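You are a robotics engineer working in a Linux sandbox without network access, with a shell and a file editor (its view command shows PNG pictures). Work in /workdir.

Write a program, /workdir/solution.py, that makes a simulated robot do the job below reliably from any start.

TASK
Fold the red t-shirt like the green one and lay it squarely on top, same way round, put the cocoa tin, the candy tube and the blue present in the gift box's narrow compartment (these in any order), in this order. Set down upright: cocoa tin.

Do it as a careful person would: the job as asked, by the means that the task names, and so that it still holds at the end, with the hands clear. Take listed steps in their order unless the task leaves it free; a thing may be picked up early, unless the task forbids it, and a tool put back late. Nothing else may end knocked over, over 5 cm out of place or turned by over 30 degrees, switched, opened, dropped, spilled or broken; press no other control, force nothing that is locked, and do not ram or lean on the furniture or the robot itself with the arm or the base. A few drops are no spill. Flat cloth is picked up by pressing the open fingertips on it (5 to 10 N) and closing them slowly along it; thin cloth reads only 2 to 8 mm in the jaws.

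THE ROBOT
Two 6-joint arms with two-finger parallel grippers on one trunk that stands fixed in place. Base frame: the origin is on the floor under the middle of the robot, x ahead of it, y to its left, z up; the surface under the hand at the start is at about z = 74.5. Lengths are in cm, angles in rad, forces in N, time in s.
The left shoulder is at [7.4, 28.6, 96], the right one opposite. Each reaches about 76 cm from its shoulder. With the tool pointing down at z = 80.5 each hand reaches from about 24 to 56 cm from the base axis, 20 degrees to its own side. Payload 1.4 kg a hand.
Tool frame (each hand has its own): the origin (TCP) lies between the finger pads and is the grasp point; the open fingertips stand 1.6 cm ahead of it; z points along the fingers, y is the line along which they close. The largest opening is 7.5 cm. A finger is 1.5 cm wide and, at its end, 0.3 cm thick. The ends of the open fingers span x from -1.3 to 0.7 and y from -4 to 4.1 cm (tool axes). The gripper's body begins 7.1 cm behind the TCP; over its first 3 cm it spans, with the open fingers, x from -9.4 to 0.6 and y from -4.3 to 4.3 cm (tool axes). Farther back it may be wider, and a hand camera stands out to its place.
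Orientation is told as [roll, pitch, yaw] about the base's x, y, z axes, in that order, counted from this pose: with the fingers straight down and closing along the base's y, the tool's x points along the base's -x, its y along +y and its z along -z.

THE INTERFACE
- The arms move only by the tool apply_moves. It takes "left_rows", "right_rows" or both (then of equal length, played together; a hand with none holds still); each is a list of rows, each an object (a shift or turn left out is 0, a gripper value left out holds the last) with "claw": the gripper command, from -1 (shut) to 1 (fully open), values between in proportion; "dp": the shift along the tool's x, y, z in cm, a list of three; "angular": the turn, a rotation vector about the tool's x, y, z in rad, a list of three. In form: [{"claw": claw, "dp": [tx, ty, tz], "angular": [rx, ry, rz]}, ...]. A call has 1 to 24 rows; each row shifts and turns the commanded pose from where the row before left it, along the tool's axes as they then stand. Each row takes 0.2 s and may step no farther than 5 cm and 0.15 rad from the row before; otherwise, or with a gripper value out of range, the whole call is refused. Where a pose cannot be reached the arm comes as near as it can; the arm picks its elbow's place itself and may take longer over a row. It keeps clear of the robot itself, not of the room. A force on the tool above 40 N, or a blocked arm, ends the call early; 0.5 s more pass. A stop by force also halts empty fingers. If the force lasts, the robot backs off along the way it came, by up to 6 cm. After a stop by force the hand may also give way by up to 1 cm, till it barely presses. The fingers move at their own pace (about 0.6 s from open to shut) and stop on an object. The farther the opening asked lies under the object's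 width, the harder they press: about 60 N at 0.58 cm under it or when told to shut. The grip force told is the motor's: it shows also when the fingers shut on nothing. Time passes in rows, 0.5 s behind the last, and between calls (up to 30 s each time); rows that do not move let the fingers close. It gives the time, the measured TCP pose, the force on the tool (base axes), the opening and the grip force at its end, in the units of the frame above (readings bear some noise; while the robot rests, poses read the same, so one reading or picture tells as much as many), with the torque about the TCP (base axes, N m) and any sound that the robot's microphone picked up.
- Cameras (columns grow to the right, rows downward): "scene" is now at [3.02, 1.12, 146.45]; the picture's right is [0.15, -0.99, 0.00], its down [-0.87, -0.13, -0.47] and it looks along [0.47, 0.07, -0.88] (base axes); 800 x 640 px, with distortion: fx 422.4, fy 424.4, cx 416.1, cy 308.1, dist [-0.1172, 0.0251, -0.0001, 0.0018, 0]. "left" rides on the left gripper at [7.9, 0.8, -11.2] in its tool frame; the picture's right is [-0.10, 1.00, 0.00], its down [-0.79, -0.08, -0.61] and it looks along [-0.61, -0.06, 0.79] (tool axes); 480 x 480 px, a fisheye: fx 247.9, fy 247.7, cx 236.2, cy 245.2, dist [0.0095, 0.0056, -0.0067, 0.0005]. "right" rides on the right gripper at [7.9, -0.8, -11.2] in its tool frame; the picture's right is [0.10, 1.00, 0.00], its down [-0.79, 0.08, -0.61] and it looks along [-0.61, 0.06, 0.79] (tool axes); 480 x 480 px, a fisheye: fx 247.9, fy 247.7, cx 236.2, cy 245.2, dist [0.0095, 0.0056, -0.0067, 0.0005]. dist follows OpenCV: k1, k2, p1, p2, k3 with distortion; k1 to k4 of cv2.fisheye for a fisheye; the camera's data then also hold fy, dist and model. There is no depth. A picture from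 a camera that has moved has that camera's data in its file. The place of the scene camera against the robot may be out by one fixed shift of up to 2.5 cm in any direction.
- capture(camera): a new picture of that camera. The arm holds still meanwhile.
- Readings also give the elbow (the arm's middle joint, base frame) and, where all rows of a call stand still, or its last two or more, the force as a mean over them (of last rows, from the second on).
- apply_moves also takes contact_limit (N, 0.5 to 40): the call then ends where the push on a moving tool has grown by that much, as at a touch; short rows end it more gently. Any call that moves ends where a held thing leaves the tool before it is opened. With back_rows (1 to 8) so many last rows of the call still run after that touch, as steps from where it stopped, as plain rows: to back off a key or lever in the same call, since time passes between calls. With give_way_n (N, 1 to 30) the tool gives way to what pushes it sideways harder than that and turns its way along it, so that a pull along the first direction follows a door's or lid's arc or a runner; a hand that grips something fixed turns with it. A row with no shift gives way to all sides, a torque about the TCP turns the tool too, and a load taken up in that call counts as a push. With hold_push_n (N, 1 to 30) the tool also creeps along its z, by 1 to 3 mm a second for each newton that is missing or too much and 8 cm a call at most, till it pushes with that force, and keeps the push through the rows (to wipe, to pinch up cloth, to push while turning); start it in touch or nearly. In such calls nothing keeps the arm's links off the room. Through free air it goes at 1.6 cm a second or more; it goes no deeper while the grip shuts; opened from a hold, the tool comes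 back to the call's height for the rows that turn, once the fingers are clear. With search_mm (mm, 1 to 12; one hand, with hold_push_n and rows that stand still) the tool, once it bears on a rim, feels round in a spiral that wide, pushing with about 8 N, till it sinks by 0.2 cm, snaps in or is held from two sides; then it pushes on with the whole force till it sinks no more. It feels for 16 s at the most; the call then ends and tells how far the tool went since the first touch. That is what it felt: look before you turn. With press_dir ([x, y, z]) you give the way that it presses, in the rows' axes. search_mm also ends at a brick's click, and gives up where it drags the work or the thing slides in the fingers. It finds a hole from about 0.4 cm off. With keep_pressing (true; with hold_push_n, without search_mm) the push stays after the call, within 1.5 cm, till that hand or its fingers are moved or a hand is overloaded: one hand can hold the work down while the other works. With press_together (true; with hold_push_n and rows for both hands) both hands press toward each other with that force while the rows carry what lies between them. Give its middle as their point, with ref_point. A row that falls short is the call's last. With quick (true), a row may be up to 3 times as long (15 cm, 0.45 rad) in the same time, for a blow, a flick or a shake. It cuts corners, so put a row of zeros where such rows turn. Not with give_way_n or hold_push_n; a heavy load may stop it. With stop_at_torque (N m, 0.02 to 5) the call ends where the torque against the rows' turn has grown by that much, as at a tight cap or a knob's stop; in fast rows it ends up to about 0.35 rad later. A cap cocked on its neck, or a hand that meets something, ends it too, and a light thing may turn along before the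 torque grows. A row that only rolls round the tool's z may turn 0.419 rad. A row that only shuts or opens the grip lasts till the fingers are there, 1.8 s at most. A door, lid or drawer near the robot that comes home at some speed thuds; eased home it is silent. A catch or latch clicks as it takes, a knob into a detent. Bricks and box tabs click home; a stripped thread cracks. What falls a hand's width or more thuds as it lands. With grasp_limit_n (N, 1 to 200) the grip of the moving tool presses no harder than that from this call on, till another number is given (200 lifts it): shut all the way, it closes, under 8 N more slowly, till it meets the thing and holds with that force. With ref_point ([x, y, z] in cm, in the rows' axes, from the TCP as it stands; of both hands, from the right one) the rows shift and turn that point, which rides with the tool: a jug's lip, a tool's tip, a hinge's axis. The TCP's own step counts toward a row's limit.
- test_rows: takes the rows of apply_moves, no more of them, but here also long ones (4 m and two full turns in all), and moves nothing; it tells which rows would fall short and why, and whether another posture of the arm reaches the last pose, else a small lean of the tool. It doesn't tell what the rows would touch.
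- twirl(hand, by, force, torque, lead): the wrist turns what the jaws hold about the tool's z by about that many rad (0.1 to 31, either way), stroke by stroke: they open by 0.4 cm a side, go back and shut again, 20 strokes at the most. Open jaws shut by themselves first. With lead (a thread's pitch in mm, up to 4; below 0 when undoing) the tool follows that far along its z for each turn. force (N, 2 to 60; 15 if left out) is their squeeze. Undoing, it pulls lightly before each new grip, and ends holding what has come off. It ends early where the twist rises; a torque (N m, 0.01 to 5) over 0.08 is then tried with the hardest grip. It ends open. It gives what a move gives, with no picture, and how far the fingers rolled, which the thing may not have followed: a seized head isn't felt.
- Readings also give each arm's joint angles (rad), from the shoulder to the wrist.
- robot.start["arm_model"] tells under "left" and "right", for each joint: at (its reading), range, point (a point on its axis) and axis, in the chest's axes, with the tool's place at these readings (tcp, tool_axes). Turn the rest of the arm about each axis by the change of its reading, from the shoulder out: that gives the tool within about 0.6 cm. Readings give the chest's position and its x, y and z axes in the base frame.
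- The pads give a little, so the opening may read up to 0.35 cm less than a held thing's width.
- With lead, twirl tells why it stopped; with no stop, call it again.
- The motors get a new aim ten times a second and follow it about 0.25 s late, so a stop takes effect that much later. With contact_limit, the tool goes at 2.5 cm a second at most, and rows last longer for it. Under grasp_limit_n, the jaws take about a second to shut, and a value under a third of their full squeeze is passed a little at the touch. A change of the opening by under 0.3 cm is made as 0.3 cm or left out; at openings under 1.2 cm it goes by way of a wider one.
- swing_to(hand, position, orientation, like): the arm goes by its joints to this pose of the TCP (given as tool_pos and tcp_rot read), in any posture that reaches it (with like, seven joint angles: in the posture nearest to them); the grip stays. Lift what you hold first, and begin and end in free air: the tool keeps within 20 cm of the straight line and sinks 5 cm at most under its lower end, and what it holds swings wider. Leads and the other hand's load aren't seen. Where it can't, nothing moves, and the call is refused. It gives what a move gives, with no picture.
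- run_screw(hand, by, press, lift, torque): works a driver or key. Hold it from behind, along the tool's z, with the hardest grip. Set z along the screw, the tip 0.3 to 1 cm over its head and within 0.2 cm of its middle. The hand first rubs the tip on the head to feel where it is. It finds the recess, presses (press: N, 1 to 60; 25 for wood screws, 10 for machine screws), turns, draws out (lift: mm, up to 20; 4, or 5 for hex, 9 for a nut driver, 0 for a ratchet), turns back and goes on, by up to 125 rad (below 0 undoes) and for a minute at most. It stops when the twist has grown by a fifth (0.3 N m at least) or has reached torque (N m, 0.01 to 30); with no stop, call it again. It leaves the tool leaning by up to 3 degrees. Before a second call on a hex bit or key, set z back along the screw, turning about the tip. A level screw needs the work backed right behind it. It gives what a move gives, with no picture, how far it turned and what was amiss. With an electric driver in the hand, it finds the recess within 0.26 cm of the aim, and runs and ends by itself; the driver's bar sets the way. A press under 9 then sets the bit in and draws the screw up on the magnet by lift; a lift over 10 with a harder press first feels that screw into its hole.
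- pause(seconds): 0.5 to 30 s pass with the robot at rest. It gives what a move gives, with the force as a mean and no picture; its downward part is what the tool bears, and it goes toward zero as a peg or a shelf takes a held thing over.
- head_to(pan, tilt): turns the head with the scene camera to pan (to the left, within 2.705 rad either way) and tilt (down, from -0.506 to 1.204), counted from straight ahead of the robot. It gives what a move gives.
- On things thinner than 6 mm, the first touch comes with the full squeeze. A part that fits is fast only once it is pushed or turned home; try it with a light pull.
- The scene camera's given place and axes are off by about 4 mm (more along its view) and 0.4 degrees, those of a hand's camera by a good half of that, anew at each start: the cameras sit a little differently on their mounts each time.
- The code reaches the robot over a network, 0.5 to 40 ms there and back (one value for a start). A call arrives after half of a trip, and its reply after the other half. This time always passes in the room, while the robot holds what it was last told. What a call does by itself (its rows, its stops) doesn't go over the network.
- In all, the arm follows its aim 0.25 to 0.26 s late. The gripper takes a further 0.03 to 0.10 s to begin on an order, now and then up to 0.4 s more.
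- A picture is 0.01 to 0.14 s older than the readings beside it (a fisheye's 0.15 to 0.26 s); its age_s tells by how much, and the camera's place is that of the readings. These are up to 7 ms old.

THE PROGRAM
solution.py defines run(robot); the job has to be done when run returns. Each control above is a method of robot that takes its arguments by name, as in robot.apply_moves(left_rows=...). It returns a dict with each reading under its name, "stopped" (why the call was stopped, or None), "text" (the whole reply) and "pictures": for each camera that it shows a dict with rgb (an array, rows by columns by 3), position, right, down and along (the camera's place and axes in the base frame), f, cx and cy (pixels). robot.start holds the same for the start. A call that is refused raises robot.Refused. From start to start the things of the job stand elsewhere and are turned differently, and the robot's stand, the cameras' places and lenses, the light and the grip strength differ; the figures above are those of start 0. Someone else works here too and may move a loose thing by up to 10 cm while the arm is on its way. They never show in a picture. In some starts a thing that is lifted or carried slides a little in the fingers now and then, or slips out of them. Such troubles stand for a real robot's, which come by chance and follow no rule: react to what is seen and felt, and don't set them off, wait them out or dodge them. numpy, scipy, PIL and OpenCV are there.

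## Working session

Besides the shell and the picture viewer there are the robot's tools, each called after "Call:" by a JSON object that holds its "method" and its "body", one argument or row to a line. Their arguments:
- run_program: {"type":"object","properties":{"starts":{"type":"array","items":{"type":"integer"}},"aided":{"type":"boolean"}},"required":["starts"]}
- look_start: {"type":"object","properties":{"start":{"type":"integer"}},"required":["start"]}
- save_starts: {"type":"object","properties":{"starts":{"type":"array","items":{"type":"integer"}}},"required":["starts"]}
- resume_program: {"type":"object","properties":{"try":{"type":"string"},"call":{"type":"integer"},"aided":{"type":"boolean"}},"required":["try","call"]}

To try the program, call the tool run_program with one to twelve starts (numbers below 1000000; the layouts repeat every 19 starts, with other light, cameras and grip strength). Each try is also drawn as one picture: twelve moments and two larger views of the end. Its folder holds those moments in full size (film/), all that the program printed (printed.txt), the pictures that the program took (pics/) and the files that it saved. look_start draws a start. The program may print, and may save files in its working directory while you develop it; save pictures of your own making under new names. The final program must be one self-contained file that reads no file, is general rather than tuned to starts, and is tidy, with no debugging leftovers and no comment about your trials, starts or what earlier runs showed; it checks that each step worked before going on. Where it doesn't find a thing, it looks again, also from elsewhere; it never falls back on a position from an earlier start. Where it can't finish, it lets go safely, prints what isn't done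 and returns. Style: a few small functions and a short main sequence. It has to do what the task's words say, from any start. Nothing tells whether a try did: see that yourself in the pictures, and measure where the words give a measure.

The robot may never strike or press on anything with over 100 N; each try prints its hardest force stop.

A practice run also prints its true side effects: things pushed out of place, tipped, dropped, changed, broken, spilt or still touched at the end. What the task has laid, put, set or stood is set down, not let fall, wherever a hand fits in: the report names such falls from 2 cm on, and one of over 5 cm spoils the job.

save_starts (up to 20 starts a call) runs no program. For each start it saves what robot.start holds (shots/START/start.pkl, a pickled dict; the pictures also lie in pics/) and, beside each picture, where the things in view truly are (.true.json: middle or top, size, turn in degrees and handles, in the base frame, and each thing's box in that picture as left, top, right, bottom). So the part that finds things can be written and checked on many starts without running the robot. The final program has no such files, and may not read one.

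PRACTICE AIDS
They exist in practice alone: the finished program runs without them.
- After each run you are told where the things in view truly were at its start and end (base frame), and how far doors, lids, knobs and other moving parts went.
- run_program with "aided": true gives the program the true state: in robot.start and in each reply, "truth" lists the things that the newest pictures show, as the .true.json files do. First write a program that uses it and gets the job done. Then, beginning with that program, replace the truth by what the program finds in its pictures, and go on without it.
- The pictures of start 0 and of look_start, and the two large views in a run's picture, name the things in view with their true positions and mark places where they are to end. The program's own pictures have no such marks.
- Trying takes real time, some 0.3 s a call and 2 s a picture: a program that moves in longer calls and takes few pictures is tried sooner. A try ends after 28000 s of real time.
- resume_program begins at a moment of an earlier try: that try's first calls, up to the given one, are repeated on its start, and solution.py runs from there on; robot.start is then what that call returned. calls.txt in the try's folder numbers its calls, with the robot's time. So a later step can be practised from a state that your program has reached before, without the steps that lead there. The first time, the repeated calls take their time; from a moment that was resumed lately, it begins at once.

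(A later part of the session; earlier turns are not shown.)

```bash
cd /workdir && cat p3_cloth.py
```

```text
# ---------------------------------------------------------------- the shirt

SIDE_FOLD = 6.2
TWIST = rad(2.5)  # by so much the shirt ends to the right of the heading in which the hands lay it


def nip(rig, bites, inward, gap, z, lags):
    """Presses one finger on each bite {arm: xy} and one beside the cloth, draws that one in and lifts a little.

    The stroke is longer by the lags {arm: cm}. Gives how far friction held each hand back.
    """
    fitting = rig.orient({arm: (xyz(bite, z), arm.angles) for arm, bite in bites.items()}, TABLE + 1, (1.5, 1, 4))
    rig.travel({arm: (arm.p + xyz(bite - inward * gap / 2 - arm.at[:2], 0), fitting[arm][1]) for arm, bite in bites.items()},
               step=1.5, weights=(1.5, 1, 4), gap=gap)
    above = {arm: xyz(bite - inward * gap / 2, z + 1.6 + arm.drop(gap)) for arm, bite in bites.items()}
    rig.shift({arm: above[arm] - arm.at for arm in bites})
    rig.settle(above)
    stroke = xyz(inward * (gap / 2 - .2), 0)
    free = {arm: (arm.p + stroke + 2 * UP, arm.angles) for arm in bites}
    touch = {arm: arm.p + (z - arm.at[2]) * UP for arm in bites}
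    press = {arm: pushing(arm.side, touch[arm], arm.R, -7 * UP) for arm in bites}
    rig.travel({arm: (touch[arm] - .3 * UP, arm.angles) for arm in bites},
               {arm: (p, angles_of(R)) for arm, (p, R) in press.items()}, step=.7, floor=TABLE - 5, weights=(4, 4, 4))
    log(rig, 'down', bites); say('   off', [(arm.at[:2] - above[arm][:2]).round(1) for arm in bites])
    ends = rig.orient({arm: (arm.p + stroke + xyz(lags[arm] * inward, 0), arm.angles) for arm in bites}, TABLE - 5, (4, 4, 4))
    rig.move({arm: [(p, tool(angles), 0.)] for arm, (p, angles) in ends.items()}, rows=int(gap / .8))
    rig.jaws(bites, 0.)
    log(rig, 'shut', bites); say('   off', [(arm.at[:2] - bite).round(1) for arm, bite in bites.items()])
    lags = {arm: np.clip(lags[arm] + (bite - arm.at[:2]) @ inward - .8, 0, 3) for arm, bite in bites.items()}
    rig.travel(free, step=1.5, floor=TABLE - 5, weights=(3, 3, 3))
    say('   widths', [arm.width for arm in bites])
    return lags


def pinch(rig, bites, inward, gap, z=CLOTH, thinnest=.1):
    """Takes the cloth at the bites {arm: xy}. A hand that gets too little of it tries again, deeper."""
    lags = dict.fromkeys(bites, 0.)
    for deeper in (0, .5, 1):
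        lags = nip(rig, {arm: bite + deeper * inward for arm, bite in bites.items()}, inward, gap, z, lags)
        bites = {arm: bite for arm, bite in bites.items() if arm.width < thinnest}
        if not bites:
            return
        say('RETRY pinch')
    raise Trouble('the fingers missed the cloth')


def check_hold(*arms):
    if min(arm.width for arm in arms) < .06:
        raise Trouble('the cloth slipped out of the fingers')


def make_room(rig, eyes):
    """Slides the shirt away from the robot until the hands have room at its hem. Gives its frame and the box's."""
    L = rig.L
    for slides_left in (2, 1, 0):
        shirt, (box, _) = eyes.look(lambda view: (place(view.outline(largest(view.red), CLOTH, view.wood), SHIRT), find_pile(view)))
        short = 26 - shirt.world(SHIRT)[:, 0].min()
        say('short', round(short, 1))
        if short < 2 or not slides_left:
            return shirt, box
        angles = [shirt.yaw, rad(20), 0]
        rig.travel({L: (shirt(33, 0, 88), angles)}, {L: (shirt(33, 0, TABLE + 3), angles)}, gap=5.)
        p, axes = pushing(L.side, L.p + (CLOTH - L.at[2]) * UP, L.R, -4 * UP)
        rig.travel({L: (p, angles_of(axes))}, {L: (p + xyz((short + 1) * shirt.u, 0), angles_of(axes))},
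                   step=.8, floor=TABLE - 5, weights=(4, 4, 4))
        log(rig, 'slid', [L])
        rig.shift({L: xyz(L.at - L.p, 7)})


def half_fold(rig, eyes):
    """Lays the hem on the shoulders, drawing the shirt near on the way. Gives the frame of its upper half."""
    L, R = rig.arms
    shirt, box = make_room(rig, eyes)
    across = {L: 14.8, R: -14.8}

    def hands(frame, u, height, roll=0.):
        return {arm: (frame(u, v, TABLE + height), [frame.yaw + np.pi / 2, 0, rad(roll)]) for arm, v in across.items()}

    rig.travel({L: hands(shirt, 2, 14)[L], R: ((27, -12, 97), rad([40, 20, 0]))}, gap=3.2)
    rig.travel(hands(shirt, 1.5, 12), hands(shirt, .1, 4.5, -3), weights=(1, .5, 2))
    pinch(rig, {arm: shirt(1.7, v) + eyes.offset(arm, shirt.world(SHIRT), CLOTH, 2) for arm, v in across.items()}, shirt.u, 3.2)
    half = np.linalg.norm(L.at - R.at) / 2 + .3
    across.update({L: half, R: -half})
    near = max(29, shirt.world(SHIRT)[:, 0].min() - 1)
    clear = max(box(u, 12.5)[1] for u in (-12, 0)) + 28.5
    upper = Frame((near - 21.3, np.clip(shirt(28, 0)[1], clear, max(clear, 25))), 0.)
    say('aim', fr(upper))
    rig.travel(hands(shirt, 2, 6), hands(upper, 17, 14), hands(upper, 15.8, 25), hands(upper, 22, 21), hands(upper, 32, 14), step=2.5)
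    check_hold(L, R)
    left, right = (upper(34, v) + eyes.offset(arm, upper.world(SHIRT), CLOTH, 3) for arm, v in across.items())
    yaw = heading(left - right) - np.pi / 2
    upper = Frame((left + right) / 2 - 34 * unit(yaw), yaw)
    say('upper', fr(upper))
    wiped = rig.orient(hands(upper, 41, 1, 15), RIM + 1, (2, 1, 1))
    end = {arm: (upper(37.4, v, TABLE + 1.6), wiped[arm][1]) for arm, v in across.items()}
    rig.travel(hands(upper, 34.4, 12, 5), hands(upper, 36.7, 6.5, 10), end, step=1.5, floor=RIM, weights=(2, 1, 1))
    rig.settle({arm: p for arm, (p, _) in end.items()})
    log(rig, 'there')
    check_hold(L, R)
    rig.jaws(across, 2.)
    rig.shift({arm: xyz(1.2 * upper.u, TABLE + .5 + arm.drop(2.) - arm.at[2]) for arm in across}, step=.8)
    rig.shift({arm: xyz(2.3 * upper.u, 0) for arm in across}, step=1.)
    log(rig, 'wiped')
    return upper


def find_upper(view, guess, z):
    """The frame of the shirt's upper half, by the sleeves that lie flat, and the outline of all of it at the level z."""
    cloth = opened(view.red)
    points = view.outline(cloth, CLOTH, view.wood)
    upper = guess
    for reach, least in ((5, 0), (1.5, .7)):
        local = upper.local(points)
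        upper = place(points[(np.abs(local[:, 1]) > 18.5) & (np.abs(outside(local, SHIRT)) < reach)], SHIRT, upper, least)
    return upper, view.outline(largest(view.red), z)


def fold_line(upper, outline):
    """The v of the folded side as a function of u."""
    u, v = upper.local(outline).T
    side = (np.abs(v + 9) < 6) & (np.abs(u - 31.5) < 7.5)
    if side.sum() < 20:
        raise Trouble('the side of the shirt is not folded')
    return np.poly1d(np.polyfit(u[side], v[side], 1))


def fold_left(eyes, upper):
    """How much farther in the side fold has to come, as the scene camera shows it past the hand."""
    view = eyes.view('scene')
    try:
        seen = find_upper(view, upper, CLOTH)[0]
        return -fold_line(seen, view.outline(opened(view.red), TABLE + 1.5, view.wood))(31) - SIDE_FOLD
    except Trouble:
        say('RETRY no look at the fold')
        return 2.


def side_fold(rig, eyes, upper):
    """Draws the shirt toward the box by its right cuff and folds that side in. Gives the upper half's new frame."""
    L = rig.L
    (upper, outline), (box, _) = eyes.look(lambda view: (find_upper(view, upper, CLOTH), find_pile(view)))
    tell(rig, upper)
    cuff = Frame(upper(30.5, -23.85), upper.yaw - rad(30))

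    def hand(u, v, height, yaw, roll):
        return {L: (upper(u, v, TABLE + height), [upper.yaw + rad(yaw), 0, rad(roll)])}

    rig.travel({L: (cuff(0, .3, 88), [cuff.yaw, 0, 0])}, {L: (cuff(0, .3, TABLE + 4.5), [cuff.yaw, 0, rad(3)])}, gap=3.2, weights=(1, .5, 2))
    offset = eyes.offset(L, thinned(outline), CLOTH, 2)
    pinch(rig, {L: cuff(0, 1.9) + offset}, cuff.v, 3.2)
    room = outside(box.local([upper(u, -8) for u in (22, 44)]), BOX).min()
    drag = np.clip(min(room - 9.5, upper(24, -8)[1] - 8), 0, 12)
    say('drag', round(drag, 1))
    upper = upper.shifted(offset)
    start = hand(32, -21.3, 6, -15, 10)
    upper = upper.shifted(-drag * upper.v)
    rig.travel(start, hand(32, -21.3, 6, -15, 10), step=1.5)
    rig.travel(hand(31, -16, 10.5, 0, 5), hand(31, -9, 12.5, 0, 0), hand(30.8, -.5, 9.5, 5, -5), hand(30.8, 5, 3.5, 10, -10), step=2)
    more = np.clip(2 * fold_left(eyes, upper.shifted(-offset)) + 1.4, 0, 10)
    say('more', round(more, 1)); log(rig, 'half', [L])
    end = hand(30.8, upper.local(L.at)[1] + more, 2.5, 15, -40)
    rig.travel(hand(30.8, 5 + more / 2, 4.5, 12, -25), end, step=1.5)
    rig.settle({L: end[L][0]})
    log(rig, 'there', [L])
    check_hold(L)
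    rig.jaws([L], 2.5)
    rig.shift({L: xyz(upper.v * 3.5, -.3)})
    return upper.shifted(-offset)


class Fold:
    """The shirt's folded side: where along it each hand takes it, and the poses of the hands that hold it."""

    def __init__(self, rig, upper, outline, pile):
        u, v = upper.local(outline).T
        near = np.median(u[(u < u.min() + 2.5) & (np.abs(v) < 6)])
        self.upper, self.outline, self.pile, self.line = upper, outline, pile, fold_line(upper, outline)
        self.along, self.middle = {rig.L: 37., rig.R: near + 2.1}, (near + 42.4) / 2
        self.lean = {rig.L: rad([-3, 0, -35]), rig.R: rad([10, 23, 5])}
        self.aim, self.errors, self.tilt = Frame(pile(.2, 0), pile.yaw + TWIST), {}, 0.
        say('near %.1f edge v %.1f..%.1f' % (near, self.line(near), self.line(42)))

    def pose(self, arm, v, z, angles):
        """The hand by so much to the left of its place on the fold."""
        return self.upper(self.along[arm], self.line(self.along[arm]) + v, z), angles + [self.upper.yaw, 0, 0]

    def lifted(self, v, z):
        return {arm: self.pose(arm, v, z, angles) for arm, angles in self.lean.items()}

    def over(self, v, height, slope=0., skew=0.):
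        """The hands over the pile, where the cloth runs up to them leaning left by the slope."""
        hands = {}
        for (arm, u), sign in zip(self.along.items(), (1, -1)):
            extra = -self.line(u) - SIDE_FOLD
            up, left = unit(rad(slope)) * [extra + sign * self.tilt, (extra + sign) / 2 + .15 * sign * self.tilt]
            p = self.aim(u - self.middle + .1 * sign, v + left + skew * sign - .4 * extra, PILE_TOP + height + up)
            hands[arm] = p - self.errors[arm], self.lean[arm] + [self.aim.yaw, 0, -rad(slope) / 3 * (sign < 0)]
        return hands


def approach(rig, eyes, fold, arm, look, angles, v):
    """Takes the hand's error over the pile, then brings the hand over the folded side."""
    pile = fold.pile
    spot, look = (max(fold.along[arm] - fold.middle, 29 - pile.o[0], -6), 4), look + [pile.yaw, 0, 0]
    rig.travel({arm: (pile(*spot, 92), look)}, {arm: (pile(*spot, 85), look)}, gap=5.8)
    fold.errors[arm] = eyes.error(arm, pile)
    rig.travel({arm: fold.pose(arm, -3 * (arm is rig.R), 86, angles)}, {arm: fold.pose(arm, v, TABLE + 6, angles)}, weights=(1.2, .7, 4))


def take_fold(rig, eyes, fold):
    """Pinches the folded side at the shoulder with the left hand and at the near end with the right."""
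    L, R = rig.arms
    upper = fold.upper
    approach(rig, eyes, fold, L, rad([-3, 0, -25]), rad([0, 0, 6]), .5)
    bite = fold.pose(L, 3.4, TABLE, np.zeros(3))[0][:2] + eyes.offset(L, thinned(fold.outline), TABLE + 1.5, 2)
    pinch(rig, {L: bite}, upper.v, 5.8, TABLE + .5, .37)
    rig.travel({L: (xyz(L.p[:2] - 1.5 * upper.v, TABLE + 2.5), rad([-3, 0, -52]) + [upper.yaw, 0, 0])})
    approach(rig, eyes, fold, R, rad([10, 12, 0]), rad([10, 22, 5]), 2.)
    u, v = eyes.corner(R, upper)
    pinch(rig, {R: upper(u + 2.3, .7 * v + .3 * fold.line(u) + 3.3)}, upper.v, 5.6, TABLE + .5, .35)
    fold.lean[R][1] = R.angles[1]


def land_sleeve(rig, eyes, fold, box):
    """Lays the hanging sleeve on the pile from left to right. If it lands askew, lifts it and lays it anew."""
    over = fold.over
    rig.travel(fold.lifted(3, 90), fold.lifted(-3, 105), over(7, 31.5), step=2.5, weights=(1, 1, .5))
    for tries_left in (2, 1, 0):
        rig.read(rig.robot.pause(seconds=1))
        check_hold(*rig.arms)
        log(rig, 'hang')
        rig.travel(over(6, 29, 0, .6), over(-1.2, 22, 0, 1.1), over(-5.9, 17, 0, 1.1), step=1.5, floor=RIM, weights=(1, 1, .5))
        log(rig, 'mid')
        off = eyes.near_end(rig.R, fold.errors[rig.R], box, fold.aim) + 11.2
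        say('off', round(off, 1), 'tilt', round(fold.tilt, 1)); tell(rig, None, 'MID')
        if abs(off) < 1.3 - .2 * tries_left or not tries_left:
            return
        fold.tilt = np.clip(fold.tilt - .4 * off, -1.4, 1.8)
        rig.travel(over(-1.2, 22.5), over(6, 29), over(7, 31.5), step=2, floor=RIM, weights=(1, 1, .5))


def lay(rig, eyes, upper):
    """Lays the shirt on the pile, its open side first and its front over that. Gives the pile for the right hand."""
    say('expect', fr(upper))
    (upper, outline), (box, pile) = eyes.look(lambda view: (find_upper(view, upper, TABLE + 1.5), find_pile(view)))
    tell(rig, upper)
    fold = Fold(rig, upper, outline, pile)
    take_fold(rig, eyes, fold)
    land_sleeve(rig, eyes, fold, box)
    over, end = fold.over, fold.over(4.2, 3, 90)
    rig.travel(over(-5.8, 13.1, 10, 1.1), over(-4.6, 10.9, 20, .6), over(-1.1, 8, 45), over(2.3, 5.4, 70), end, step=1.5, floor=RIM)
    rig.settle({arm: p + xyz(pile.u * ((arm.at - p)[:2] @ pile.u), 0) for arm, (p, _) in end.items()})
    rig.read(rig.robot.pause(seconds=1))
    dump(rig, 'LAID', dict(pile=(pile.o, pile.yaw), box=(box.o, box.yaw), shift=eyes.shift.copy(), casts=eyes.casts, errors=list(fold.errors.values()), tilt=fold.tilt))
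    rig.shift({arm: (arm.at[2] + 1 - arm.p[2]) * UP for arm in rig.arms}, step=.6, gap=3.6)
    log(rig, 'open'); tell(rig, None, 'OPEN')
    rig.shift({arm: xyz(2.8 * pile.v, .8) for arm in rig.arms})
    log(rig, 'off'); tell(rig, None, 'OFF')
    rig.shift({arm: xyz(1.5 * pile.v, 6) for arm in rig.arms})
    eyes.shift[:2] -= fold.errors[rig.R][:2]
    return pile.shifted(-fold.errors[rig.R][:2])


def pat(rig, pile):
    """Tips the left fold outward, then presses both side folds flat."""
    R = rig.R
    angles = [pile.yaw, rad(20), 0]
    rig.park()
    dump(rig, 'GONE', {}, 'scene')
    presses = (6.5, -5.2), (0, -5.2), (-7, -5.4), (-7.5, 0), (-7.5, 3.5), (-3, 5.7), (-7.5, 5.8)
    for u, start, v in [(u, .5, 5.8) for u in (-6.5, 0, 6.5)] + [(u, v, v) for u, v in presses]:
        rig.travel({R: (pile(u, start, PILE_TOP + 8), angles)}, gap=2.)
        p, axes = pushing(R.side, pile(u, v, PILE_TOP + 1), R.R, -5 * UP)
        rig.travel({R: (pile(u, start, PILE_TOP + 4), R.angles)}, {R: (pile(u, v, PILE_TOP + 3.2), R.angles)},
                   {R: (p, angles_of(axes))}, step=1., floor=TABLE - 5, weights=(4, 4, 4))
        log(rig, 'pat', [R])
        rig.travel({R: (pile(u, v, PILE_TOP + 2), angles)}, {R: (pile(u, v, PILE_TOP + 8), angles)}, step=3, floor=TABLE - 5)
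        tell(rig, None, 'PAT')


def check_shirt(view, pile):
    """Tells how far (cm) the red shirt's edges lie from the green one's at the most."""
    u, v = pile.local(view.outline(largest(view.red), PILE_TOP + 1.5)).T
    if len(u) < 40:
        raise Trouble('the red shirt is not to be seen')
    edges = np.r_[np.percentile(u, [3, 97]), np.percentile(v, [3, 97])]
    say('edges', edges.round(1))
    return np.abs(edges - [-11.2, 10.4, -9.2, 9.4]).max()
```

```bash
cd /workdir && cat p0_head.py p1_arm.py main1.py dev.py
```

```text
"""Folds the red t-shirt onto the green one and packs three gifts into the box's narrow compartment.

Lengths are in cm and angles in rad. A hand's pose is the point between its fingertips and its
angles (yaw, tilt, roll). A thing's frame has u along it, away from the robot, and v to its left.
"""
import re
from contextlib import suppress

import cv2
import numpy as np
from scipy.optimize import least_squares
from scipy.spatial.transform import Rotation

rad = np.radians
UP = np.array([0., 0., 1.])
TABLE, CLOTH, BOX_FLOOR, PILE_EDGE, PILE_TOP, RIM = 74.5, 74.8, 74.9, 76.1, 77., 77.5


class Trouble(Exception):
    """A step did not work."""


def unit(angle):
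    return np.array([np.cos(angle), np.sin(angle)])


def heading(v):
    return np.arctan2(v[1], v[0])


def xyz(xy, z):
    return np.array([xy[0], xy[1], z], float)


def turned(vector):
    return Rotation.from_rotvec(vector).as_matrix()


def between(R, S):
    return Rotation.from_matrix(R.T @ S).as_rotvec()


class Frame:
    """A place and heading on the table."""

    def __init__(self, origin, yaw):
        self.o, self.yaw = np.array(origin[:2], float), yaw
        self.u, self.v = unit(yaw), unit(yaw + np.pi / 2)

    def __call__(self, u, v, z=None):
        p = self.o + u * self.u + v * self.v
        return p if z is None else xyz(p, z)

    def local(self, points):
        return (np.asarray(points)[..., :2] - self.o) @ np.c_[self.u, self.v]

    def world(self, points):
        return self.o + points @ np.array([self.u, self.v])

    def shifted(self, by):
        return Frame(self.o + by, self.yaw)


# ---------------------------------------------------------------- the arms

BASE = {'left': np.array([6., 30.]), 'right': np.array([6., -30.])}
DOWN = np.diag([-1., 1., -1.])
TIP, HAND_GAP = 1.6, 3.
STIFFNESS = 100 * np.array([80., 80, 80, 10, 10, 10])
PARK = {'left': ((22, 50, 98), rad([50, 0, 0])), 'right': ((29, -31, 111), rad([0, 32, 0]))}
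# An arm as balls: link (0 hand, 1 wrist, 2 forearm, 3 upper arm), place in that link, radius.
BALLS = np.array([
    [0, 0, 0, 0, .6], [0, 0, 0, -2.5, .8], [0, 0, 0, -5, .8], [0, -3.6, 0, -3.8, 1.2],
    [0, -1.5, 5.6, -9, .4], [0, -1.5, -5.6, -9, .4], [0, -9, 4.8, -9, .5], [0, -9, -4.8, -9, .5], [0, -9.6, 0, -9.6, .8], [0, -4.6, 0, -12.5, 2.6],
    [0, 9.7, 0, -12.5, 1.4], [0, 7, 0, -12, 1], [0, 4.5, 0, -12, 1], [0, 1.5, 0, -12, 1], [0, -4.6, 0, -16.2, 3.6],
    [1, -7.1, 0, 0, 3.5], [1, -3.5, 0, 0, 3.5], [1, 2.8, 0, 3, 1.5], [1, -.8, 0, -3.5, 4.3], [1, 0, 0, -6.6, 4.7],
    [2, -.5, 0, -4, 4.3], [2, -1.5, 0, -10, 3.4], [2, -1.2, 0, -13.5, 3.3], [2, -1, 0, -17, 3.2], [2, -1.5, 0, -22.5, 6],
    [3, 1, 0, -7, 4.5], [3, .5, 0, -16, 4.5]])
PLATE_MIDDLE, PLATE_HALF = np.array([-5.1, 0, -9 - TIP]), np.array([4.6, 5.4, 1])
RADII, BODY = BALLS[:, 4], slice(4, None)


def tool(angles):
    """The tool's axes: turned by yaw, the fingers tilted that way and rolled to its left."""
    return Rotation.from_euler('ZXY', [angles[0], angles[2], -angles[1]]).as_matrix() @ DOWN


def angles_of(R):
    yaw, roll, pitch = Rotation.from_matrix(R @ DOWN).as_euler('ZXY')
    return np.array([yaw, -pitch, roll])


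def posture(side, p, R):
    """The joints' places and axes in this pose, and how far (rad) the elbow and the others stay from their ends."""
    wrist = p - 4.4 * R[:, 0] - (16.6 + TIP) * R[:, 2]
    out = xyz(unit(heading(wrist[:2] - BASE[side])), 0)
    across = np.array([-out[1], out[0], 0])
    lean = np.arctan2(R[:, 2] @ out, R[2, 2]) % (2 * np.pi)
    shoulder = xyz(BASE[side], 96) + 2 * out
    fourth = wrist - 7.4 * (np.sin(lean) * out + np.cos(lean) * UP)
    r, z = (fourth - shoulder) @ out, fourth[2] - 96
    c = (r * r + z * z - 26.4 ** 2 - 25.2 ** 2) / (2 * 26.4 * 25.2)
    bend = np.arccos(np.clip(c, -1, 1))
    upper = np.arctan2(r, z) - np.arctan2(25.2 * np.sin(bend), 26.4 + 25.2 * np.cos(bend))
    elbow = shoulder + 26.4 * (np.sin(upper) * out + np.cos(upper) * UP)
    fifth = np.cos(lean) * out - np.sin(lean) * UP
    twist = np.arctan2(fifth @ R[:, 1], fifth @ R[:, 0])
    room = np.array([bend - .25 - 5 * max(c - 1, 0), min(2.81 - bend, 1.536 - abs(lean - upper - bend - .24), 2.059 - abs(twist))])
    return (np.array([shoulder - 2 * out, shoulder, elbow, fourth, wrist, wrist]),
            np.array([UP, across, across, across, fifth, R[:, 2]]), room)


def shape(side, p, R):
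    """The middles of the arm's balls in this pose, and the joints' room."""
    places, axes, room = posture(side, p, R)
    origins, frames = [p - TIP * R[:, 2]], [R]
    for k in (4, 3, 2):
        z = places[k] - places[k - 1]
        z /= np.linalg.norm(z)
        origins.append(places[k])
        frames.append(np.c_[np.cross(axes[1], z), axes[1], z])
    link = BALLS[:, 0].astype(int)
    return np.array(origins)[link] + np.einsum('kij,kj->ki', np.array(frames)[link], BALLS[:, 1:4]), room


def beyond(offsets):
    """The signed distance from the corner in which all of a row's offsets are below zero."""
    return np.linalg.norm(np.maximum(offsets, 0), axis=1) + np.minimum(offsets.max(1), 0)


def pushing(side, p, R, force):
    """The pose to command so that the soft arm, held at p and R, pushes with that force."""
    places, axes, _ = posture(side, p, R)
    levers = np.cross(axes, p - places)
    give = levers @ force / STIFFNESS
    return p + give @ levers, turned(give @ axes) @ R


class Arm:
    """One arm: p, R, angles and gap are what it was told; at, axes, width and force are what it reads."""

    def __init__(self, side, reply):
        self.side = side
        self.read(reply)
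        self.stay()
        self.gap, self.unsure = self.width, False

    def stay(self):
        self.p, self.R, self.angles = self.at, self.axes, angles_of(self.axes)

    def read(self, reply):
        self.axes = Rotation.from_euler('xyz', reply[self.side + '_tcp_rot']).as_matrix() @ DOWN
        self.at = np.array(reply[self.side + '_tool_pos']) + TIP * self.axes[:, 2]
        self.width, self.force = reply[self.side + '_width'], np.array(reply[self.side + '_force'])
        self.joints = list(reply[self.side + '_joint angles'])

    def row(self, p, R, gap):
        shift = self.R.T @ (p - TIP * R[:, 2] - self.p + TIP * self.R[:, 2])
        turn = between(self.R, R)
        self.p, self.R, self.gap = p, R, gap
        return {'dp': shift.tolist(), 'angular': turn.tolist(), 'claw': float(np.clip(gap / 3.75 - 1, -1, 1))}

    def drop(self, gap):
        """How far the lowest corner of the fingertips lies below the point between them."""
        return max(1.3 * self.R[2, 0], -.7 * self.R[2, 0]) + (gap / 2 + .3) * abs(self.R[2, 1])


class Rig:
    """Both arms, moved within their reach and clear of each other, the table and the wall."""

    def __init__(self, robot):
        self.robot = robot
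        self.L, self.R = self.arms = Arm('left', robot.start), Arm('right', robot.start)
        self.wall, self.spare, self.jolts = -42., np.array([.3, .12]), 1

    def read(self, reply):
        for arm in self.arms:
            arm.read(reply)
        return reply

    def lacks(self, poses, floor):
        """What (cm) the poses {arm: (point, axes)} lack of a safe distance from every limit."""
        every = [poses.get(arm, (arm.p, arm.R)) for arm in self.arms]
        shapes = [shape(arm.side, *pose) for arm, pose in zip(self.arms, every)]
        lack = []
        for arm, (balls, room), (other, _), (p, R) in zip(self.arms, shapes, shapes[::-1], every):
            x, y, z = balls.T
            platform = beyond(np.c_[x - 16, z - 86]) - RADII
            foot = beyond(np.c_[np.linalg.norm(balls[:, :2] - BASE[arm.side], axis=1), z - 99]) - RADII
            plate = beyond(np.abs((other - p) @ R - PLATE_MIDDLE) - PLATE_HALF) - RADII
            lack.append(HAND_GAP - plate.min())
            if arm in poses:
                lack += [20 * (self.spare - room).max(), 1.4 - platform.min(), max(8 - foot[:20].min(), 8.5 - (np.hypot(x, y) - RADII).min()),
                         floor + 2 - (z - RADII)[BODY].min(), self.wall - (y - RADII - np.clip(4 - x / 3, 0, 3))[BODY].min()]
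        gaps = np.linalg.norm(shapes[0][0][:, None] - shapes[1][0], axis=-1) - RADII - RADII[:, None]
        return np.maximum(np.r_[lack, HAND_GAP - gaps.min(1)], 0)

    def orient(self, wishes, floor=TABLE, weights=(1, 1, 1), lean=0., inertia=0.):
        """The poses nearest to the wishes {arm: (point, angles)} that the arms can take together."""
        wish = np.concatenate([angles for _, angles in wishes.values()])
        weights = np.tile(weights, len(wishes))

        def poses(change):
            angles = (wish + lean + change).reshape(-1, 3)
            return {arm: (np.array(p, float), a) for (arm, (p, _)), a in zip(wishes.items(), angles)}

        def cost(change):
            lack = self.lacks({arm: (p, tool(angles)) for arm, (p, angles) in poses(change).items()}, floor)
            return np.r_[weights * (lean + change), 2 * lack, inertia * change]

        return poses(least_squares(cost, np.zeros(len(wish)), x_scale=.15, ftol=1e-3, xtol=1e-3).x)

    def rows(self, ways, step, least):
        """The poses of the rows that lead straight through {arm: [(point, axes, gap), ...]}; what is None stays."""
        plan = {arm: [(arm.p, arm.R, arm.gap)] for arm in ways}
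        for goals in zip(*ways.values()):
            legs = {}
            for arm, goal in zip(ways, goals):
                p, R, gap = plan[arm][-1]
                q, S, wide = (old if new is None else new for old, new in zip((p, R, gap), goal))
                legs[arm] = p, q - p, R, between(R, S), gap, wide - gap
            sizes = np.array([[np.linalg.norm(leg[1]), np.linalg.norm(leg[3])] for leg in legs.values()])
            n = int(np.ceil(max(least, (sizes / [step, .13]).max(), (sizes @ [1, TIP]).max() / 4.9)))
            for arm, (p, shift, R, turn, gap, widen) in legs.items():
                plan[arm] += [(p + shift * t, R @ turned(turn * t), gap + widen * t) for t in np.arange(1, n + 1) / n]
        return {arm: poses[1:] for arm, poses in plan.items()}

    def play(self, plan, **options):
        """Plays rows {arm: poses} in one call. Gives how many were played and whether the last fell short."""
        before = {arm: (arm.p, arm.R, arm.gap) for arm in plan}
        call = {arm.side + '_rows': [arm.row(*pose) for pose in poses] for arm, poses in plan.items()}
        try:
            reply = self.read(self.robot.apply_moves(**call, **options))
        except self.robot.Refused as refusal:
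            for arm in plan:
                arm.p, arm.R, arm.gap = before[arm]
            raise Trouble(str(refusal))
        if reply['stopped']:
            say('LAPSE', reply['stopped'])
            for arm in plan:
                arm.stay()
                arm.unsure = True
            row = re.search(r'row (\d+).*the force', reply['stopped'])
            if not row or not self.jolts:
                raise Trouble(reply['stopped'])
            self.jolts -= 1
            return max(int(row[1]) - 2, 0), True
        short = {key.split()[0]: [float(n) for n in re.findall(r'\d+\.?\d*', text)] for key, text in reply.items() if 'out of reach' in key}
        if not short:
            return 24, False
        say('LAPSE', [(key[:5], text) for key, text in reply.items() if 'out of reach' in key])
        played = int(min(numbers[0] for numbers in short.values()))
        for arm, poses in plan.items():
            (p, R, _), (q, S, arm.gap) = ([before[arm]] + poses)[played - 1:played + 1]
            cm, turn = short.get(arm.side, (0, 0))[-2:]
            arm.p = q + (p - q) * min(1, cm / (np.linalg.norm(p - q) + 1e-6))
            arm.R = S @ turned(between(S, R) * min(1, turn / (np.linalg.norm(between(S, R)) + 1e-6)))
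            arm.angles, arm.unsure = angles_of(arm.R), arm.unsure or arm.side in short
        return played, True

    def move(self, ways, step=3., rows=1, **options):
        """Plays such rows, and goes on past a few that the arm cannot quite reach."""
        plan, lapses = self.rows(ways, step, rows), 0
        while any(plan.values()):
            played, short = self.play({arm: poses[:24] for arm, poses in plan.items()}, **options)
            plan = self.rows({arm: poses[played:] for arm, poses in plan.items()}, step, 1)
            lapses += short
            if lapses > 6:
                raise Trouble('a pose is out of reach')

    def travel(self, *stops, step=4.4, floor=TABLE, weights=(1, 1, 1), gap=None):
        """Moves through stops {arm: (point, angles)}, leaning the hands on the way as they need."""
        poses = {arm: (arm.p, arm.angles) for arm in stops[0]}
        ways = {arm: [] for arm in poses}
        for stop in stops:
            start, goal, lean = poses, self.orient(stop, floor, weights), 0.
            n = int(np.ceil(max(max(np.linalg.norm(goal[arm][0] - start[arm][0]) / step,
                                    np.linalg.norm(goal[arm][1] - start[arm][1]) / .125, 1) for arm in ways)))
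            for t in np.arange(1, n + 1) / n:
                wishes = {arm: tuple(a + (b - a) * t for a, b in zip(start[arm], goal[arm])) for arm in ways}
                poses = self.orient(wishes, floor, weights, lean, 1.5 * (t < 1))
                lean = np.concatenate([poses[arm][1] - wishes[arm][1] for arm in ways])
                for arm, (p, angles) in poses.items():
                    ways[arm].append((p, tool(angles), gap))
        self.move(ways, step=step * 1.01)
        for arm, (_, angles) in poses.items():
            arm.angles = angles

    def shift(self, shifts, step=1.5, floor=TABLE - 5, gap=None):
        """Shifts the commands by {arm: vector}, leaning the hands no more than they must."""
        self.travel({arm: (arm.p + by, arm.angles) for arm, by in shifts.items()}, step=step, floor=floor, weights=(3, 3, 3), gap=gap)

    def settle(self, goals, tries=2):
        """Shifts the commands until the readings are at the goals {arm: point}."""
        for _ in range(tries):
            off = {arm: .8 * np.clip(goal - arm.at, -2, 2) for arm, goal in goals.items()}
            if max(np.linalg.norm(o) for o in off.values()) < .25:
                break
            self.shift(off, step=.8)

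    def steer(self, arm, p, angles, tries=2):
        """Moves the command by what the reading lacks of this whole pose, so that each joint makes up for its own lag."""
        p, angles = self.orient({arm: (p, angles)}, TABLE - 2, (3, 3, 3))[arm]
        for _ in range(tries):
            self.travel({arm: (arm.p + p - arm.at, angles_of(tool(angles) @ arm.axes.T @ arm.R))}, step=1.2, floor=TABLE - 5, weights=(3, 3, 3))
            say('   steer', (arm.at - p).round(1), np.degrees(angles_of(arm.axes) - angles).round(), (arm.p - arm.at).round(1))
            if np.linalg.norm(p - arm.at) < .4 or arm.p[2] < arm.at[2] - 3:
                break

    def jaws(self, arms, gap, **options):
        self.move({arm: [(None, None, gap)] for arm in arms}, rows=2, **options)

    def park(self, *arms):
        """Lifts the hands and takes them out of the scene camera's view."""
        arms = [arm for arm in arms or self.arms if np.linalg.norm(arm.p - PARK[arm.side][0]) > 3]
        if arms:
            self.travel({arm: (xyz(arm.p, max(arm.p[2], 88)), arm.angles) for arm in arms}, {arm: PARK[arm.side] for arm in arms})
        for arm in arms:
            if arm.unsure:
                self.reset(arm)

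    def reset(self, arm):
        """Gives the arm its pose outright, since rows that fall short leave the commanded pose in doubt."""
        with suppress(self.robot.Refused):
            self.read(self.robot.swing_to(hand=arm.side, position=(arm.p - TIP * arm.R[:, 2]).tolist(), like=arm.joints,
                                          orientation=Rotation.from_matrix(arm.R @ DOWN).as_euler('xyz').tolist()))
            log(self, 'reset')
            arm.unsure = False

    def let_go(self):
        """Lowers whatever the hands hold, opens them and parks them."""
        holding = [arm for arm in self.arms if arm.gap < 1]
        if holding:
            self.travel({arm: (xyz(arm.p, min(arm.p[2], 83)), arm.angles) for arm in holding}, step=2, floor=RIM)
            self.jaws(holding, 4.)
        self.park()


# ---------------------------------------------------------------- the job

def retried(step, rig, eyes, *facts):
    """Runs a step of the folding; after trouble it lets go and begins that step anew, with a fresh look."""
    for _ in range(2):
        try:
            return step(rig, eyes, *facts)
        except Trouble as trouble:
            log(rig, 'RETRY'); say(trouble)
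            rig.let_go()
    return step(rig, eyes, *facts)


def run(robot):
    rig = Rig(robot)
    eyes = Eyes(rig)
    G = true_frame(robot.start, 'folded green'); say('true', fr(shirt_frame(robot.start)), fr(true_frame(robot.start, 'flat gift')), fr(G))
    undone = ['the red t-shirt', 'the gifts']
    try:
        eyes.look(lambda view: survey(eyes, view))
        upper = retried(half_fold, rig, eyes)
        upper = retried(side_fold, rig, eyes, upper)
        pile = retried(lay, rig, eyes, upper)
        pat(rig, pile)
        off, box = eyes.look(lambda view: (check_shirt(view, pile), find_box(view, pile.shifted(4.9 * pile.u))))
        rig.read(robot.pause(seconds=.5)); tell(rig, None, 'END')
        undone = [f'the red t-shirt (an edge is {off:.1f} cm off)'] * int(off > 2.5) + ['the gifts']
        undone[-1:] = pack_all(rig, eyes, box)
    except (Trouble, robot.Refused) as trouble:
        log(rig, 'TROUBLE'); say(trouble)
        print('Stopped:', trouble)
        with suppress(Trouble):
            rig.let_go()
    print('Not done: ' + ', '.join(undone) if undone else 'Done.')

def say(*a):
    with open('log.txt', 'a') as f:
        print(*a, file=f)

_read = Rig.read
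def _r(self, reply):
    self.last = reply
    return _read(self, reply)
Rig.read = _r

def log(rig, name, arms=None):
    say('%-7s t=%.0f' % (name, rig.last['t']), ' | '.join('%s %s d%s a%s F%s w %.2f' % (
        a.side[0], a.at.round(1), (a.p - a.at).round(1), np.degrees(angles_of(a.axes)).round(), a.force.round(0), a.width) for a in arms or rig.arms))

def truth(r, name):
    return next((t for t in r.get('truth', []) if t['name'].startswith(name)), None)

def shirt_frame(r):
    c = np.array(truth(r, 'red')['own_corners'])[:, :2]
    return Frame((c[0] + c[1]) / 2, heading(c[1] - c[0]) - np.pi / 2)

def true_frame(r, name):
    b = truth(r, name)
    return Frame(b['centre'], rad(b['yaw'] + 90))

def fr(F):
    return '(%.1f %.1f %.0f°)' % (*F.o, np.degrees(F.yaw))

def snap(rig, *cams):
    rig.robot.pause(seconds=.5)
    for c in cams:
        r = rig.robot.capture(camera=c)
    return r

def tell(rig, F, name=''):
    t = truth(rig.last, 'red') or truth(rig.robot.pause(seconds=.5), 'red')
    if F is None:
        global G0
        F = G0 = true_frame(rig.last, 'folded green') if truth(rig.last, 'folded green') else G0 or true_frame(rig.robot.start, 'folded green')
        name += ' g' + fr(F)
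    if t:
        say('TRUE', name, 'corners', F.local(np.array(t['corners'])).round(1).tolist(), 'own', F.local(np.array(t['own_corners'])).round(1).tolist(), 'neck', F.local(np.array(t['neck'])).round(1), 'top', t['top_z'])

G0 = None


import pickle
def dump(rig, name, facts, *cams):
    rig.read(rig.robot.pause(seconds=.5))
    pics = {c: rig.robot.capture(camera=c)['pictures'][c] for c in cams}
    rig.read(rig.robot.pause(seconds=.5))
    t = truth(rig.last, 'red')
    G = true_frame(rig.robot.start, 'folded green')
    with open('dump.pkl', 'ab') as f:
        pickle.dump(dict(name=name, facts=facts, pics=pics, truth=rig.last.get('truth'), G=(G.o, G.yaw), arms=[(a.at, a.axes, a.p, a.width, a.force) for a in rig.arms]), f)
    log(rig, name); tell(rig, G, name)
    c = G.local(np.array(t['corners']))
    return c[np.argsort((np.arctan2(c[:, 1], c[:, 0]) - np.pi / 2) % (2 * np.pi))]
```

```bash
cd /workdir && cat p2_see.py
```

```text
# ---------------------------------------------------------------- seeing

def mirrored(half):
    half = np.array(half, float)
    return np.vstack([half, half[::-1] * [1, -1]])


SHIRT = mirrored([(0, 16.65), (26.2, 16.65), (25, 20.5), (34, 26), (41.1, 14.3), (44.1, 6.8), (45.1, 5.4), (43.6, 2.4)])
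PILE = mirrored([(-11.3, 3), (-10.5, 8.15), (1.2, 8.75), (8.8, 8.95), (9.9, 6), (10.8, 4.9), (9.6, 2.2)])
BOX = mirrored([(-18, 12.5), (18, 12.5)])
HEAD_POSES = (.15, 1.05), (-.2, 1.), (.45, 1.1)
WOOD = .62, .87  # the table's colour as the logarithms of red / green and of green / blue


def disc(size):
    return cv2.getStructuringElement(cv2.MORPH_ELLIPSE, (size, size))


def closed(mask, size):
    return cv2.morphologyEx(mask.astype(np.uint8), cv2.MORPH_CLOSE, disc(size)) > 0


def opened(mask, size=3):
    return cv2.morphologyEx(mask.astype(np.uint8), cv2.MORPH_OPEN, np.ones((size, size))) > 0


def grown(mask, size):
    return cv2.dilate(mask.astype(np.uint8), np.ones((size, size))) > 0


def largest(mask):
    n, labels, stats, _ = cv2.connectedComponentsWithStats(opened(mask).astype(np.uint8))
    return labels == 1 + stats[1:, 4].argmax() if n > 1 else labels > 0


def core(mask):
    """The inner part of a mask's convex hull."""
    hull = np.zeros(mask.shape, np.uint8)
    if mask.any():
        cv2.fillConvexPoly(hull, cv2.convexHull(cv2.findNonZero(mask.astype(np.uint8))), 1)
    return cv2.erode(hull, disc(41)) > 0


def hit(eye, rays, z):
    """Where the rays meet the level z."""
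    return eye[:2] + rays[:, :2] * ((z - eye[2]) / np.minimum(rays[:, 2], -1e-3))[:, None]


def outside(points, polygon):
    """The signed distance of points from a polygon."""
    edges = np.roll(polygon, -1, 0) - polygon
    d = points[:, None] - polygon
    off = d - np.clip((d * edges).sum(-1) / ((edges * edges).sum(-1) + 1e-9), 0, 1)[..., None] * edges
    crossing = ((d[..., 1] < 0) != (d[..., 1] < edges[:, 1])) & (d[..., 0] < d[..., 1] * edges[:, 0] / (edges[:, 1] + 1e-9))
    return np.linalg.norm(off, axis=-1).min(1) * np.where(crossing.sum(1) % 2, -1, 1)


def thinned(rows, count=150):
    return rows[::max(1, len(rows) // count)]


def robust_fit(misses, first, spreads, scales=(2, .8, .3)):
    """The values near 'first' (by their spreads) that make most misses small, and the share that is."""
    x = first = np.array(first, float)
    for scale in scales:
        def cost(x):
            m = misses(x)
            return np.r_[np.sign(m) * np.sqrt(np.log1p((m / scale) ** 2) * 60 / len(m)), (x - first) / spreads]
        x = least_squares(cost, x, x_scale=spreads, ftol=1e-4).x
    return x, np.mean(np.abs(misses(x)) < .6)


class View:
    """A picture, its camera, and where it shows which colours."""

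    def __init__(self, picture, cast=(0., 0.), shift=0.):
        self.eye = np.array(picture['position'], float) + shift
        self.axes = np.array([picture['right'], picture['down'], picture['along']], float).T
        self.K = np.array([[picture['f'], 0, picture['cx']], [0, picture['fy'], picture['cy']], [0, 0, 1.]])
        self.dist = np.array(picture['dist'], float)
        self.lens = cv2.fisheye if picture['model'] == 'fisheye' else cv2
        self.colour = np.log(cv2.GaussianBlur(np.array(picture['rgb'], np.float32), (0, 0), .7) + 6)
        r, g, b = self.colour.transpose(2, 0, 1)
        rg, gb, light = r - g - cast[0], g - b - cast[1], np.exp(r - cast[0])
        table = (np.hypot(rg - WOOD[0], gb - WOOD[1]) < .17) & (light > 70)
        if table.sum() > 3000:
            rg, gb = rg + WOOD[0] - np.median(rg[table]), gb + WOOD[1] - np.median(gb[table])
        self.warmth = rg + gb
        self.red = (rg - gb > .28) & (rg > .75)
        self.green = (rg < .2) & (gb - rg > .5)
        self.wood = (self.warmth > 1.02) & (rg > .35) & (light > 50) & ~self.red
        self.pale = (self.warmth < 1.02) & (light > 75) & ~self.green
        self.bare = np.hypot(rg - .65, gb - .9) < .2
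        self.gold = (gb > 1.22) & (rg > .45)
        self.brown = ((rg > np.clip(gb - .02, .76, .86)) & (gb > .68) | (rg > .6) & (rg > gb) & (light < 85)) & ~self.gold
        self.blue = (self.warmth < .8) & grown(opened((self.warmth < .4) & (rg < .17), 2), 5)
        self.white = (self.warmth < 1.25) & (light > 80) & ~self.green
        ridges = cv2.morphologyEx(g, cv2.MORPH_TOPHAT, disc(11))
        self.stripes = (rg - gb > .03) & (rg > .5) & ((gb < .75) & (light > 65) | grown((ridges > .3) & (self.warmth < 1.5), 7))
        self.lines = (ridges > .09) & (self.warmth < 1.15) & (light > 80) & ~grown(self.stripes | self.blue, 11)
        rows, cols = np.indices(r.shape)
        self.free = np.pad(np.ones(np.subtract(r.shape, 6), bool), 3)
        self.free &= (np.hypot(cols - self.K[0, 2], rows - self.K[1, 2]) < 255) | (self.lens is cv2)

    def hide_hand(self, arm):
        """Leaves out the hand that carries this camera."""
        tips = self.pixels([arm.at + arm.axes @ [0, s * (arm.width / 2 + .8), .6] for s in (-1, 1)])
        rows, cols = np.indices(self.free.shape)
        below = rows - tips[:, 1].min() + 4
        flare = np.minimum(below, 110)
        self.free &= (below < 0) | (cols < tips[0, 0] - flare) | (cols > tips[1, 0] + flare)
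        return self

    def rays(self, pixels):
        if not len(pixels):
            return np.zeros((0, 3))
        xy = self.lens.undistortPoints(np.array(pixels, float).reshape(-1, 1, 2), self.K, self.dist)[:, 0]
        return np.c_[xy, np.ones(len(xy))] @ self.axes.T

    def pixels(self, points):
        local = (np.reshape(points, (-1, 1, 3)) - self.eye) @ self.axes
        return self.lens.projectPoints(local, np.zeros(3), np.zeros(3), self.K, self.dist)[0][:, 0]

    def border(self, mask, beside=None):
        """The rays to the outer border of a mask; with 'beside', only where that colour adjoins."""
        contours = cv2.findContours(mask.astype(np.uint8), cv2.RETR_EXTERNAL, cv2.CHAIN_APPROX_NONE)[0]
        px = np.vstack([np.zeros((0, 2), int)] + [c[:, 0] for c in contours if len(c) > 40])
        valid = self.free if beside is None else self.free & grown(opened(beside), 5)
        px = px[valid[px[:, 1], px[:, 0]]]
        inward = np.dstack(np.gradient(cv2.GaussianBlur(mask.astype(np.float32), (0, 0), 1.5))[::-1])[px[:, 1], px[:, 0]]
        return self.rays(px - .5 * inward / (np.linalg.norm(inward, axis=1, keepdims=True) + 1e-6))

    def rims(self):
        """The rays to thin, pale lines such as the tops of the box's walls."""
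        return self.rays(np.argwhere(self.lines & self.free)[:, ::-1])

    def outline(self, mask, z, beside=None):
        return hit(self.eye, self.border(mask, beside), z)


def colour_cast(picture):
    """By how much the camera shows the wood off its colour. The wood is the warmest of the table's frequent colours."""
    view = View(picture)
    px = np.argwhere(view.free)[::7]
    x, y = hit(view.eye, view.rays(px[:, ::-1]), TABLE).T
    r, g, b = view.colour[tuple(px[(np.abs(x - 52) < 24) & (np.abs(y - 10) < 45)].T)].T
    counts = np.histogram2d(r - g - WOOD[0], g - b - WOOD[1], 41, [[-.41, .41]] * 2, weights=r > np.log(55))[0]
    rg, gb = np.mgrid[-.4:.41:.02, -.4:.41:.02]
    best = np.argmax(cv2.GaussianBlur(counts * 1., (0, 0), 2) * np.exp(2 * (rg + gb) - 10 * (rg - gb) ** 2))
    return np.array([rg.flat[best], gb.flat[best]])


def place(points, polygon, guess=None, least=.6):
    """The frame in which the polygon fits these points best; it has to fit the least share of them."""
    if len(points) < 40:
        raise Trouble('a shirt is not to be seen')
    points = thinned(points)
    middle = polygon.mean(0)
    guesses = [guess] if guess else [Frame(points.mean(0) - Frame((0, 0), a)(*middle), a) for a in rad([-25, 0, 25])]

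    def frame(x):
        return Frame(x[:2] - Frame((0, 0), x[2])(*middle), x[2])

    fits = [robust_fit(lambda x: outside(frame(x).local(points), polygon), [*g(*middle), g.yaw], [8, 8, .4]) for g in guesses]
    x, share = max(fits, key=lambda fit: fit[1])
    say('place', fr(frame(x)), round(share, 2))
    if share < least:
        raise Trouble('a shirt does not lie as it should')
    return frame(x)


class Eyes:
    """The cameras. Their colours and the scene camera's place are corrected by what the pictures show."""

    def __init__(self, rig):
        self.rig, self.shift, self.head = rig, np.zeros(3), None
        self.casts = {camera: colour_cast(picture) for camera, picture in rig.robot.start['pictures'].items()}

    def view(self, camera):
        self.rig.read(self.rig.robot.pause(seconds=.5))
        picture = self.rig.robot.capture(camera=camera)['pictures'][camera]
        return View(picture, self.casts[camera], self.shift if camera == 'scene' else 0.)

    def scenes(self):
        """Views of the table with the arms out of the way, each with the head turned differently."""
        self.rig.park()
        for head in HEAD_POSES:
            if head != self.head:
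                self.rig.robot.head_to(pan=head[0], tilt=head[1])
                self.head = head
            yield self.view('scene')

    def look(self, find):
        """What find(view) gives for the first view in which it has no trouble."""
        for view in self.scenes():
            try:
                return find(view)
            except Trouble as trouble:
                last = trouble
        raise last

    def level(self, view, outlines):
        """Corrects the scene camera's height so that outlines (rays, frame, polygon, z) have their true size."""
        def misses(x):
            return np.concatenate([
                outside(Frame(frame.o + x[3 * i + 1:3 * i + 3], frame.yaw + x[3 * i + 3]).local(
                    hit(view.eye + x[0] * UP, thinned(rays), z)), polygon)
                for i, (rays, frame, polygon, z) in enumerate(outlines)])
        x, _ = robust_fit(misses, np.zeros(1 + 3 * len(outlines)), [3] + [5, 5, .2] * len(outlines), (.8, .3))
        self.shift[2] += x[0]
        view.eye[2] += x[0]

    def offset(self, arm, polygon, z, doubt=1.5):
        """How far the red outline lies from this polygon, seen from the hand and at its fingertips."""
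        view = self.view(arm.side).hide_hand(arm)
        fix = fix_hand(arm, view, view.border(opened(view.red), view.wood), lambda points: outside(points, polygon), z, doubt)
        if not fix:
            raise Trouble('the red shirt is no longer where it was')
        return -fix[0][:2]

    def corner(self, arm, upper):
        """The u of the half-folded shirt's near end and the v of its right side there, seen from the hand."""
        view = self.view(arm.side)
        u, v = upper.local(view.outline(largest(view.red), TABLE + 1.5)).T
        near = np.sort(np.r_[u[np.abs(v) < 6], np.full(6, 99)])[5]
        side = np.sort(v[np.abs(u - near - 3) < 2])
        if abs(near - 21) > 6 or len(side) < 10:
            raise Trouble('the red shirt is no longer where it was')
        say('corner', near.round(1), side[2].round(1))
        return near, side[2]

    def error(self, arm, pile):
        """How far the hand is from where it reads, seen against the green shirt."""
        view = self.view(arm.side).hide_hand(arm)
        green = largest(view.green)
        rays = view.border(green, (view.pale | view.wood) & ~core(green))
        fix = fix_hand(arm, view, rays, lambda points: outside(pile.local(points), PILE), PILE_TOP - .3, 1.5)
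        if not fix:
            raise Trouble('the green shirt is no longer where it was')
        return fix[0]

    def near_end(self, arm, error, box, pile):
        """The least u at which the red shirt touches the pile, seen from a hand with that error."""
        view = self.view(arm.side).hide_hand(arm)
        fix = fix_hand(arm, view, view.rims(), lambda points: off_rims(box.local(points + error[:2])), RIM, .7, .35)
        shift, turn = fix or (np.zeros(3), np.eye(3))
        eye = arm.at + xyz(error, 0) + shift + turn @ (view.eye - arm.at)
        u, v = pile.local(hit(eye, view.border(largest(view.red)) @ turn.T, PILE_TOP + 1)).T
        u = np.sort(u[(np.abs(u) < 16) & (np.abs(v) < 14)])
        if len(u) < 40:
            raise Trouble('the red shirt does not hang over the green one')
        return u[5]


def fix_hand(arm, view, rays, distances, z, doubt, least=.5):
    """The shift and turn of the hand from its reading by which its rays meet the level z at distance zero."""
    points = hit(view.eye, rays, z)
    rays = thinned(rays[(np.linalg.norm(points - arm.at[:2], axis=1) < 22) & (np.abs(distances(points)) < 2 + 2 * doubt)], 200)
    if len(rays) < 30:
        return None
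    weights = np.minimum(1, 2 * (rays[:, 2] / np.linalg.norm(rays, axis=1)) ** 2) ** .7

    def misses(x):
        turn = turned(x[3:])
        return weights * distances(hit(arm.at + x[:3] + turn @ (view.eye - arm.at), rays @ turn.T, z))

    x, share = robust_fit(misses, np.zeros(6), [doubt, doubt, .5, .06, .06, .04 * doubt])
    say('fix', arm.side, x[:3].round(1), np.degrees(x[3:]).round(), round(share, 2), len(rays))
    return (x[:3], turned(x[3:])) if share > least else None


def off_rims(points):
    """The signed distance of points in the box's frame from the nearest of its walls' tops."""
    u, v = points.T
    off = np.array([np.abs(u) - 17.6, u - 8.8, np.abs(v) - 12.2])
    return np.where((off[0] > 1) | (off[2] > 1), np.maximum(off[0], off[2]), off[np.abs(off).argmin(0), np.arange(len(u))])


def table_edge(view):
    """The y at which the table ends on the right, just before the wall."""
    ys = np.arange(-60, -36, .25)
    px = view.pixels([(x, y, TABLE) for y in ys for x in range(40, 76, 2)]).astype(int)
    px = np.clip(px, 0, np.array(view.free.shape[::-1]) - 1)
    warmth = np.median(view.warmth[px[:, 1], px[:, 0]].reshape(len(ys), -1), 1)
    return ys[np.argmax(warmth > warmth.max() - .27)]


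def find_box(view, guess):
    """The box's frame, by the tops of its walls."""
    points = hit(view.eye, view.rims(), RIM)
    points = thinned(points[outside(guess.local(points), BOX) < 11], 300)
    fits = [robust_fit(lambda x: off_rims(Frame(x[:2], x[2]).local(points)), [*guess(u, v), guess.yaw], [8, 8, .4], (1.5, .4))
            for u, v in ((0, 0), (6, 0), (-6, 0), (0, 6), (0, -6)) if len(points) > 50]
    x, share = max(fits, key=lambda fit: fit[1], default=(None, 0))
    if share < .35:
        raise Trouble('the box is not to be seen')
    say('box', x.round(2), round(share, 2))
    return Frame(x[:2], x[2])


def find_pile(view):
    """The frames of the box and of the green shirt in it."""
    pile = place(view.outline(largest(view.green), PILE_EDGE), PILE)
    return find_box(view, pile.shifted(4.9 * pile.u)), pile


def survey(eyes, view):
    """Finds the scene camera's height and the wall. Gives the box."""
    red, rim = view.border(largest(view.red), view.wood), view.border(opened(view.pale), view.wood)
    box = find_pile(view)[0]
    rim = rim[np.abs(outside(box.local(hit(view.eye, rim, RIM)), BOX)) < 1.2]
    eyes.level(view, [(red, place(hit(view.eye, red, CLOTH), SHIRT, least=.3), SHIRT, CLOTH), (rim, box, BOX, RIM)])
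    eyes.rig.wall = table_edge(view) - 1
    say('survey', eyes.rig.wall, eyes.shift.round(1))
    return box
```

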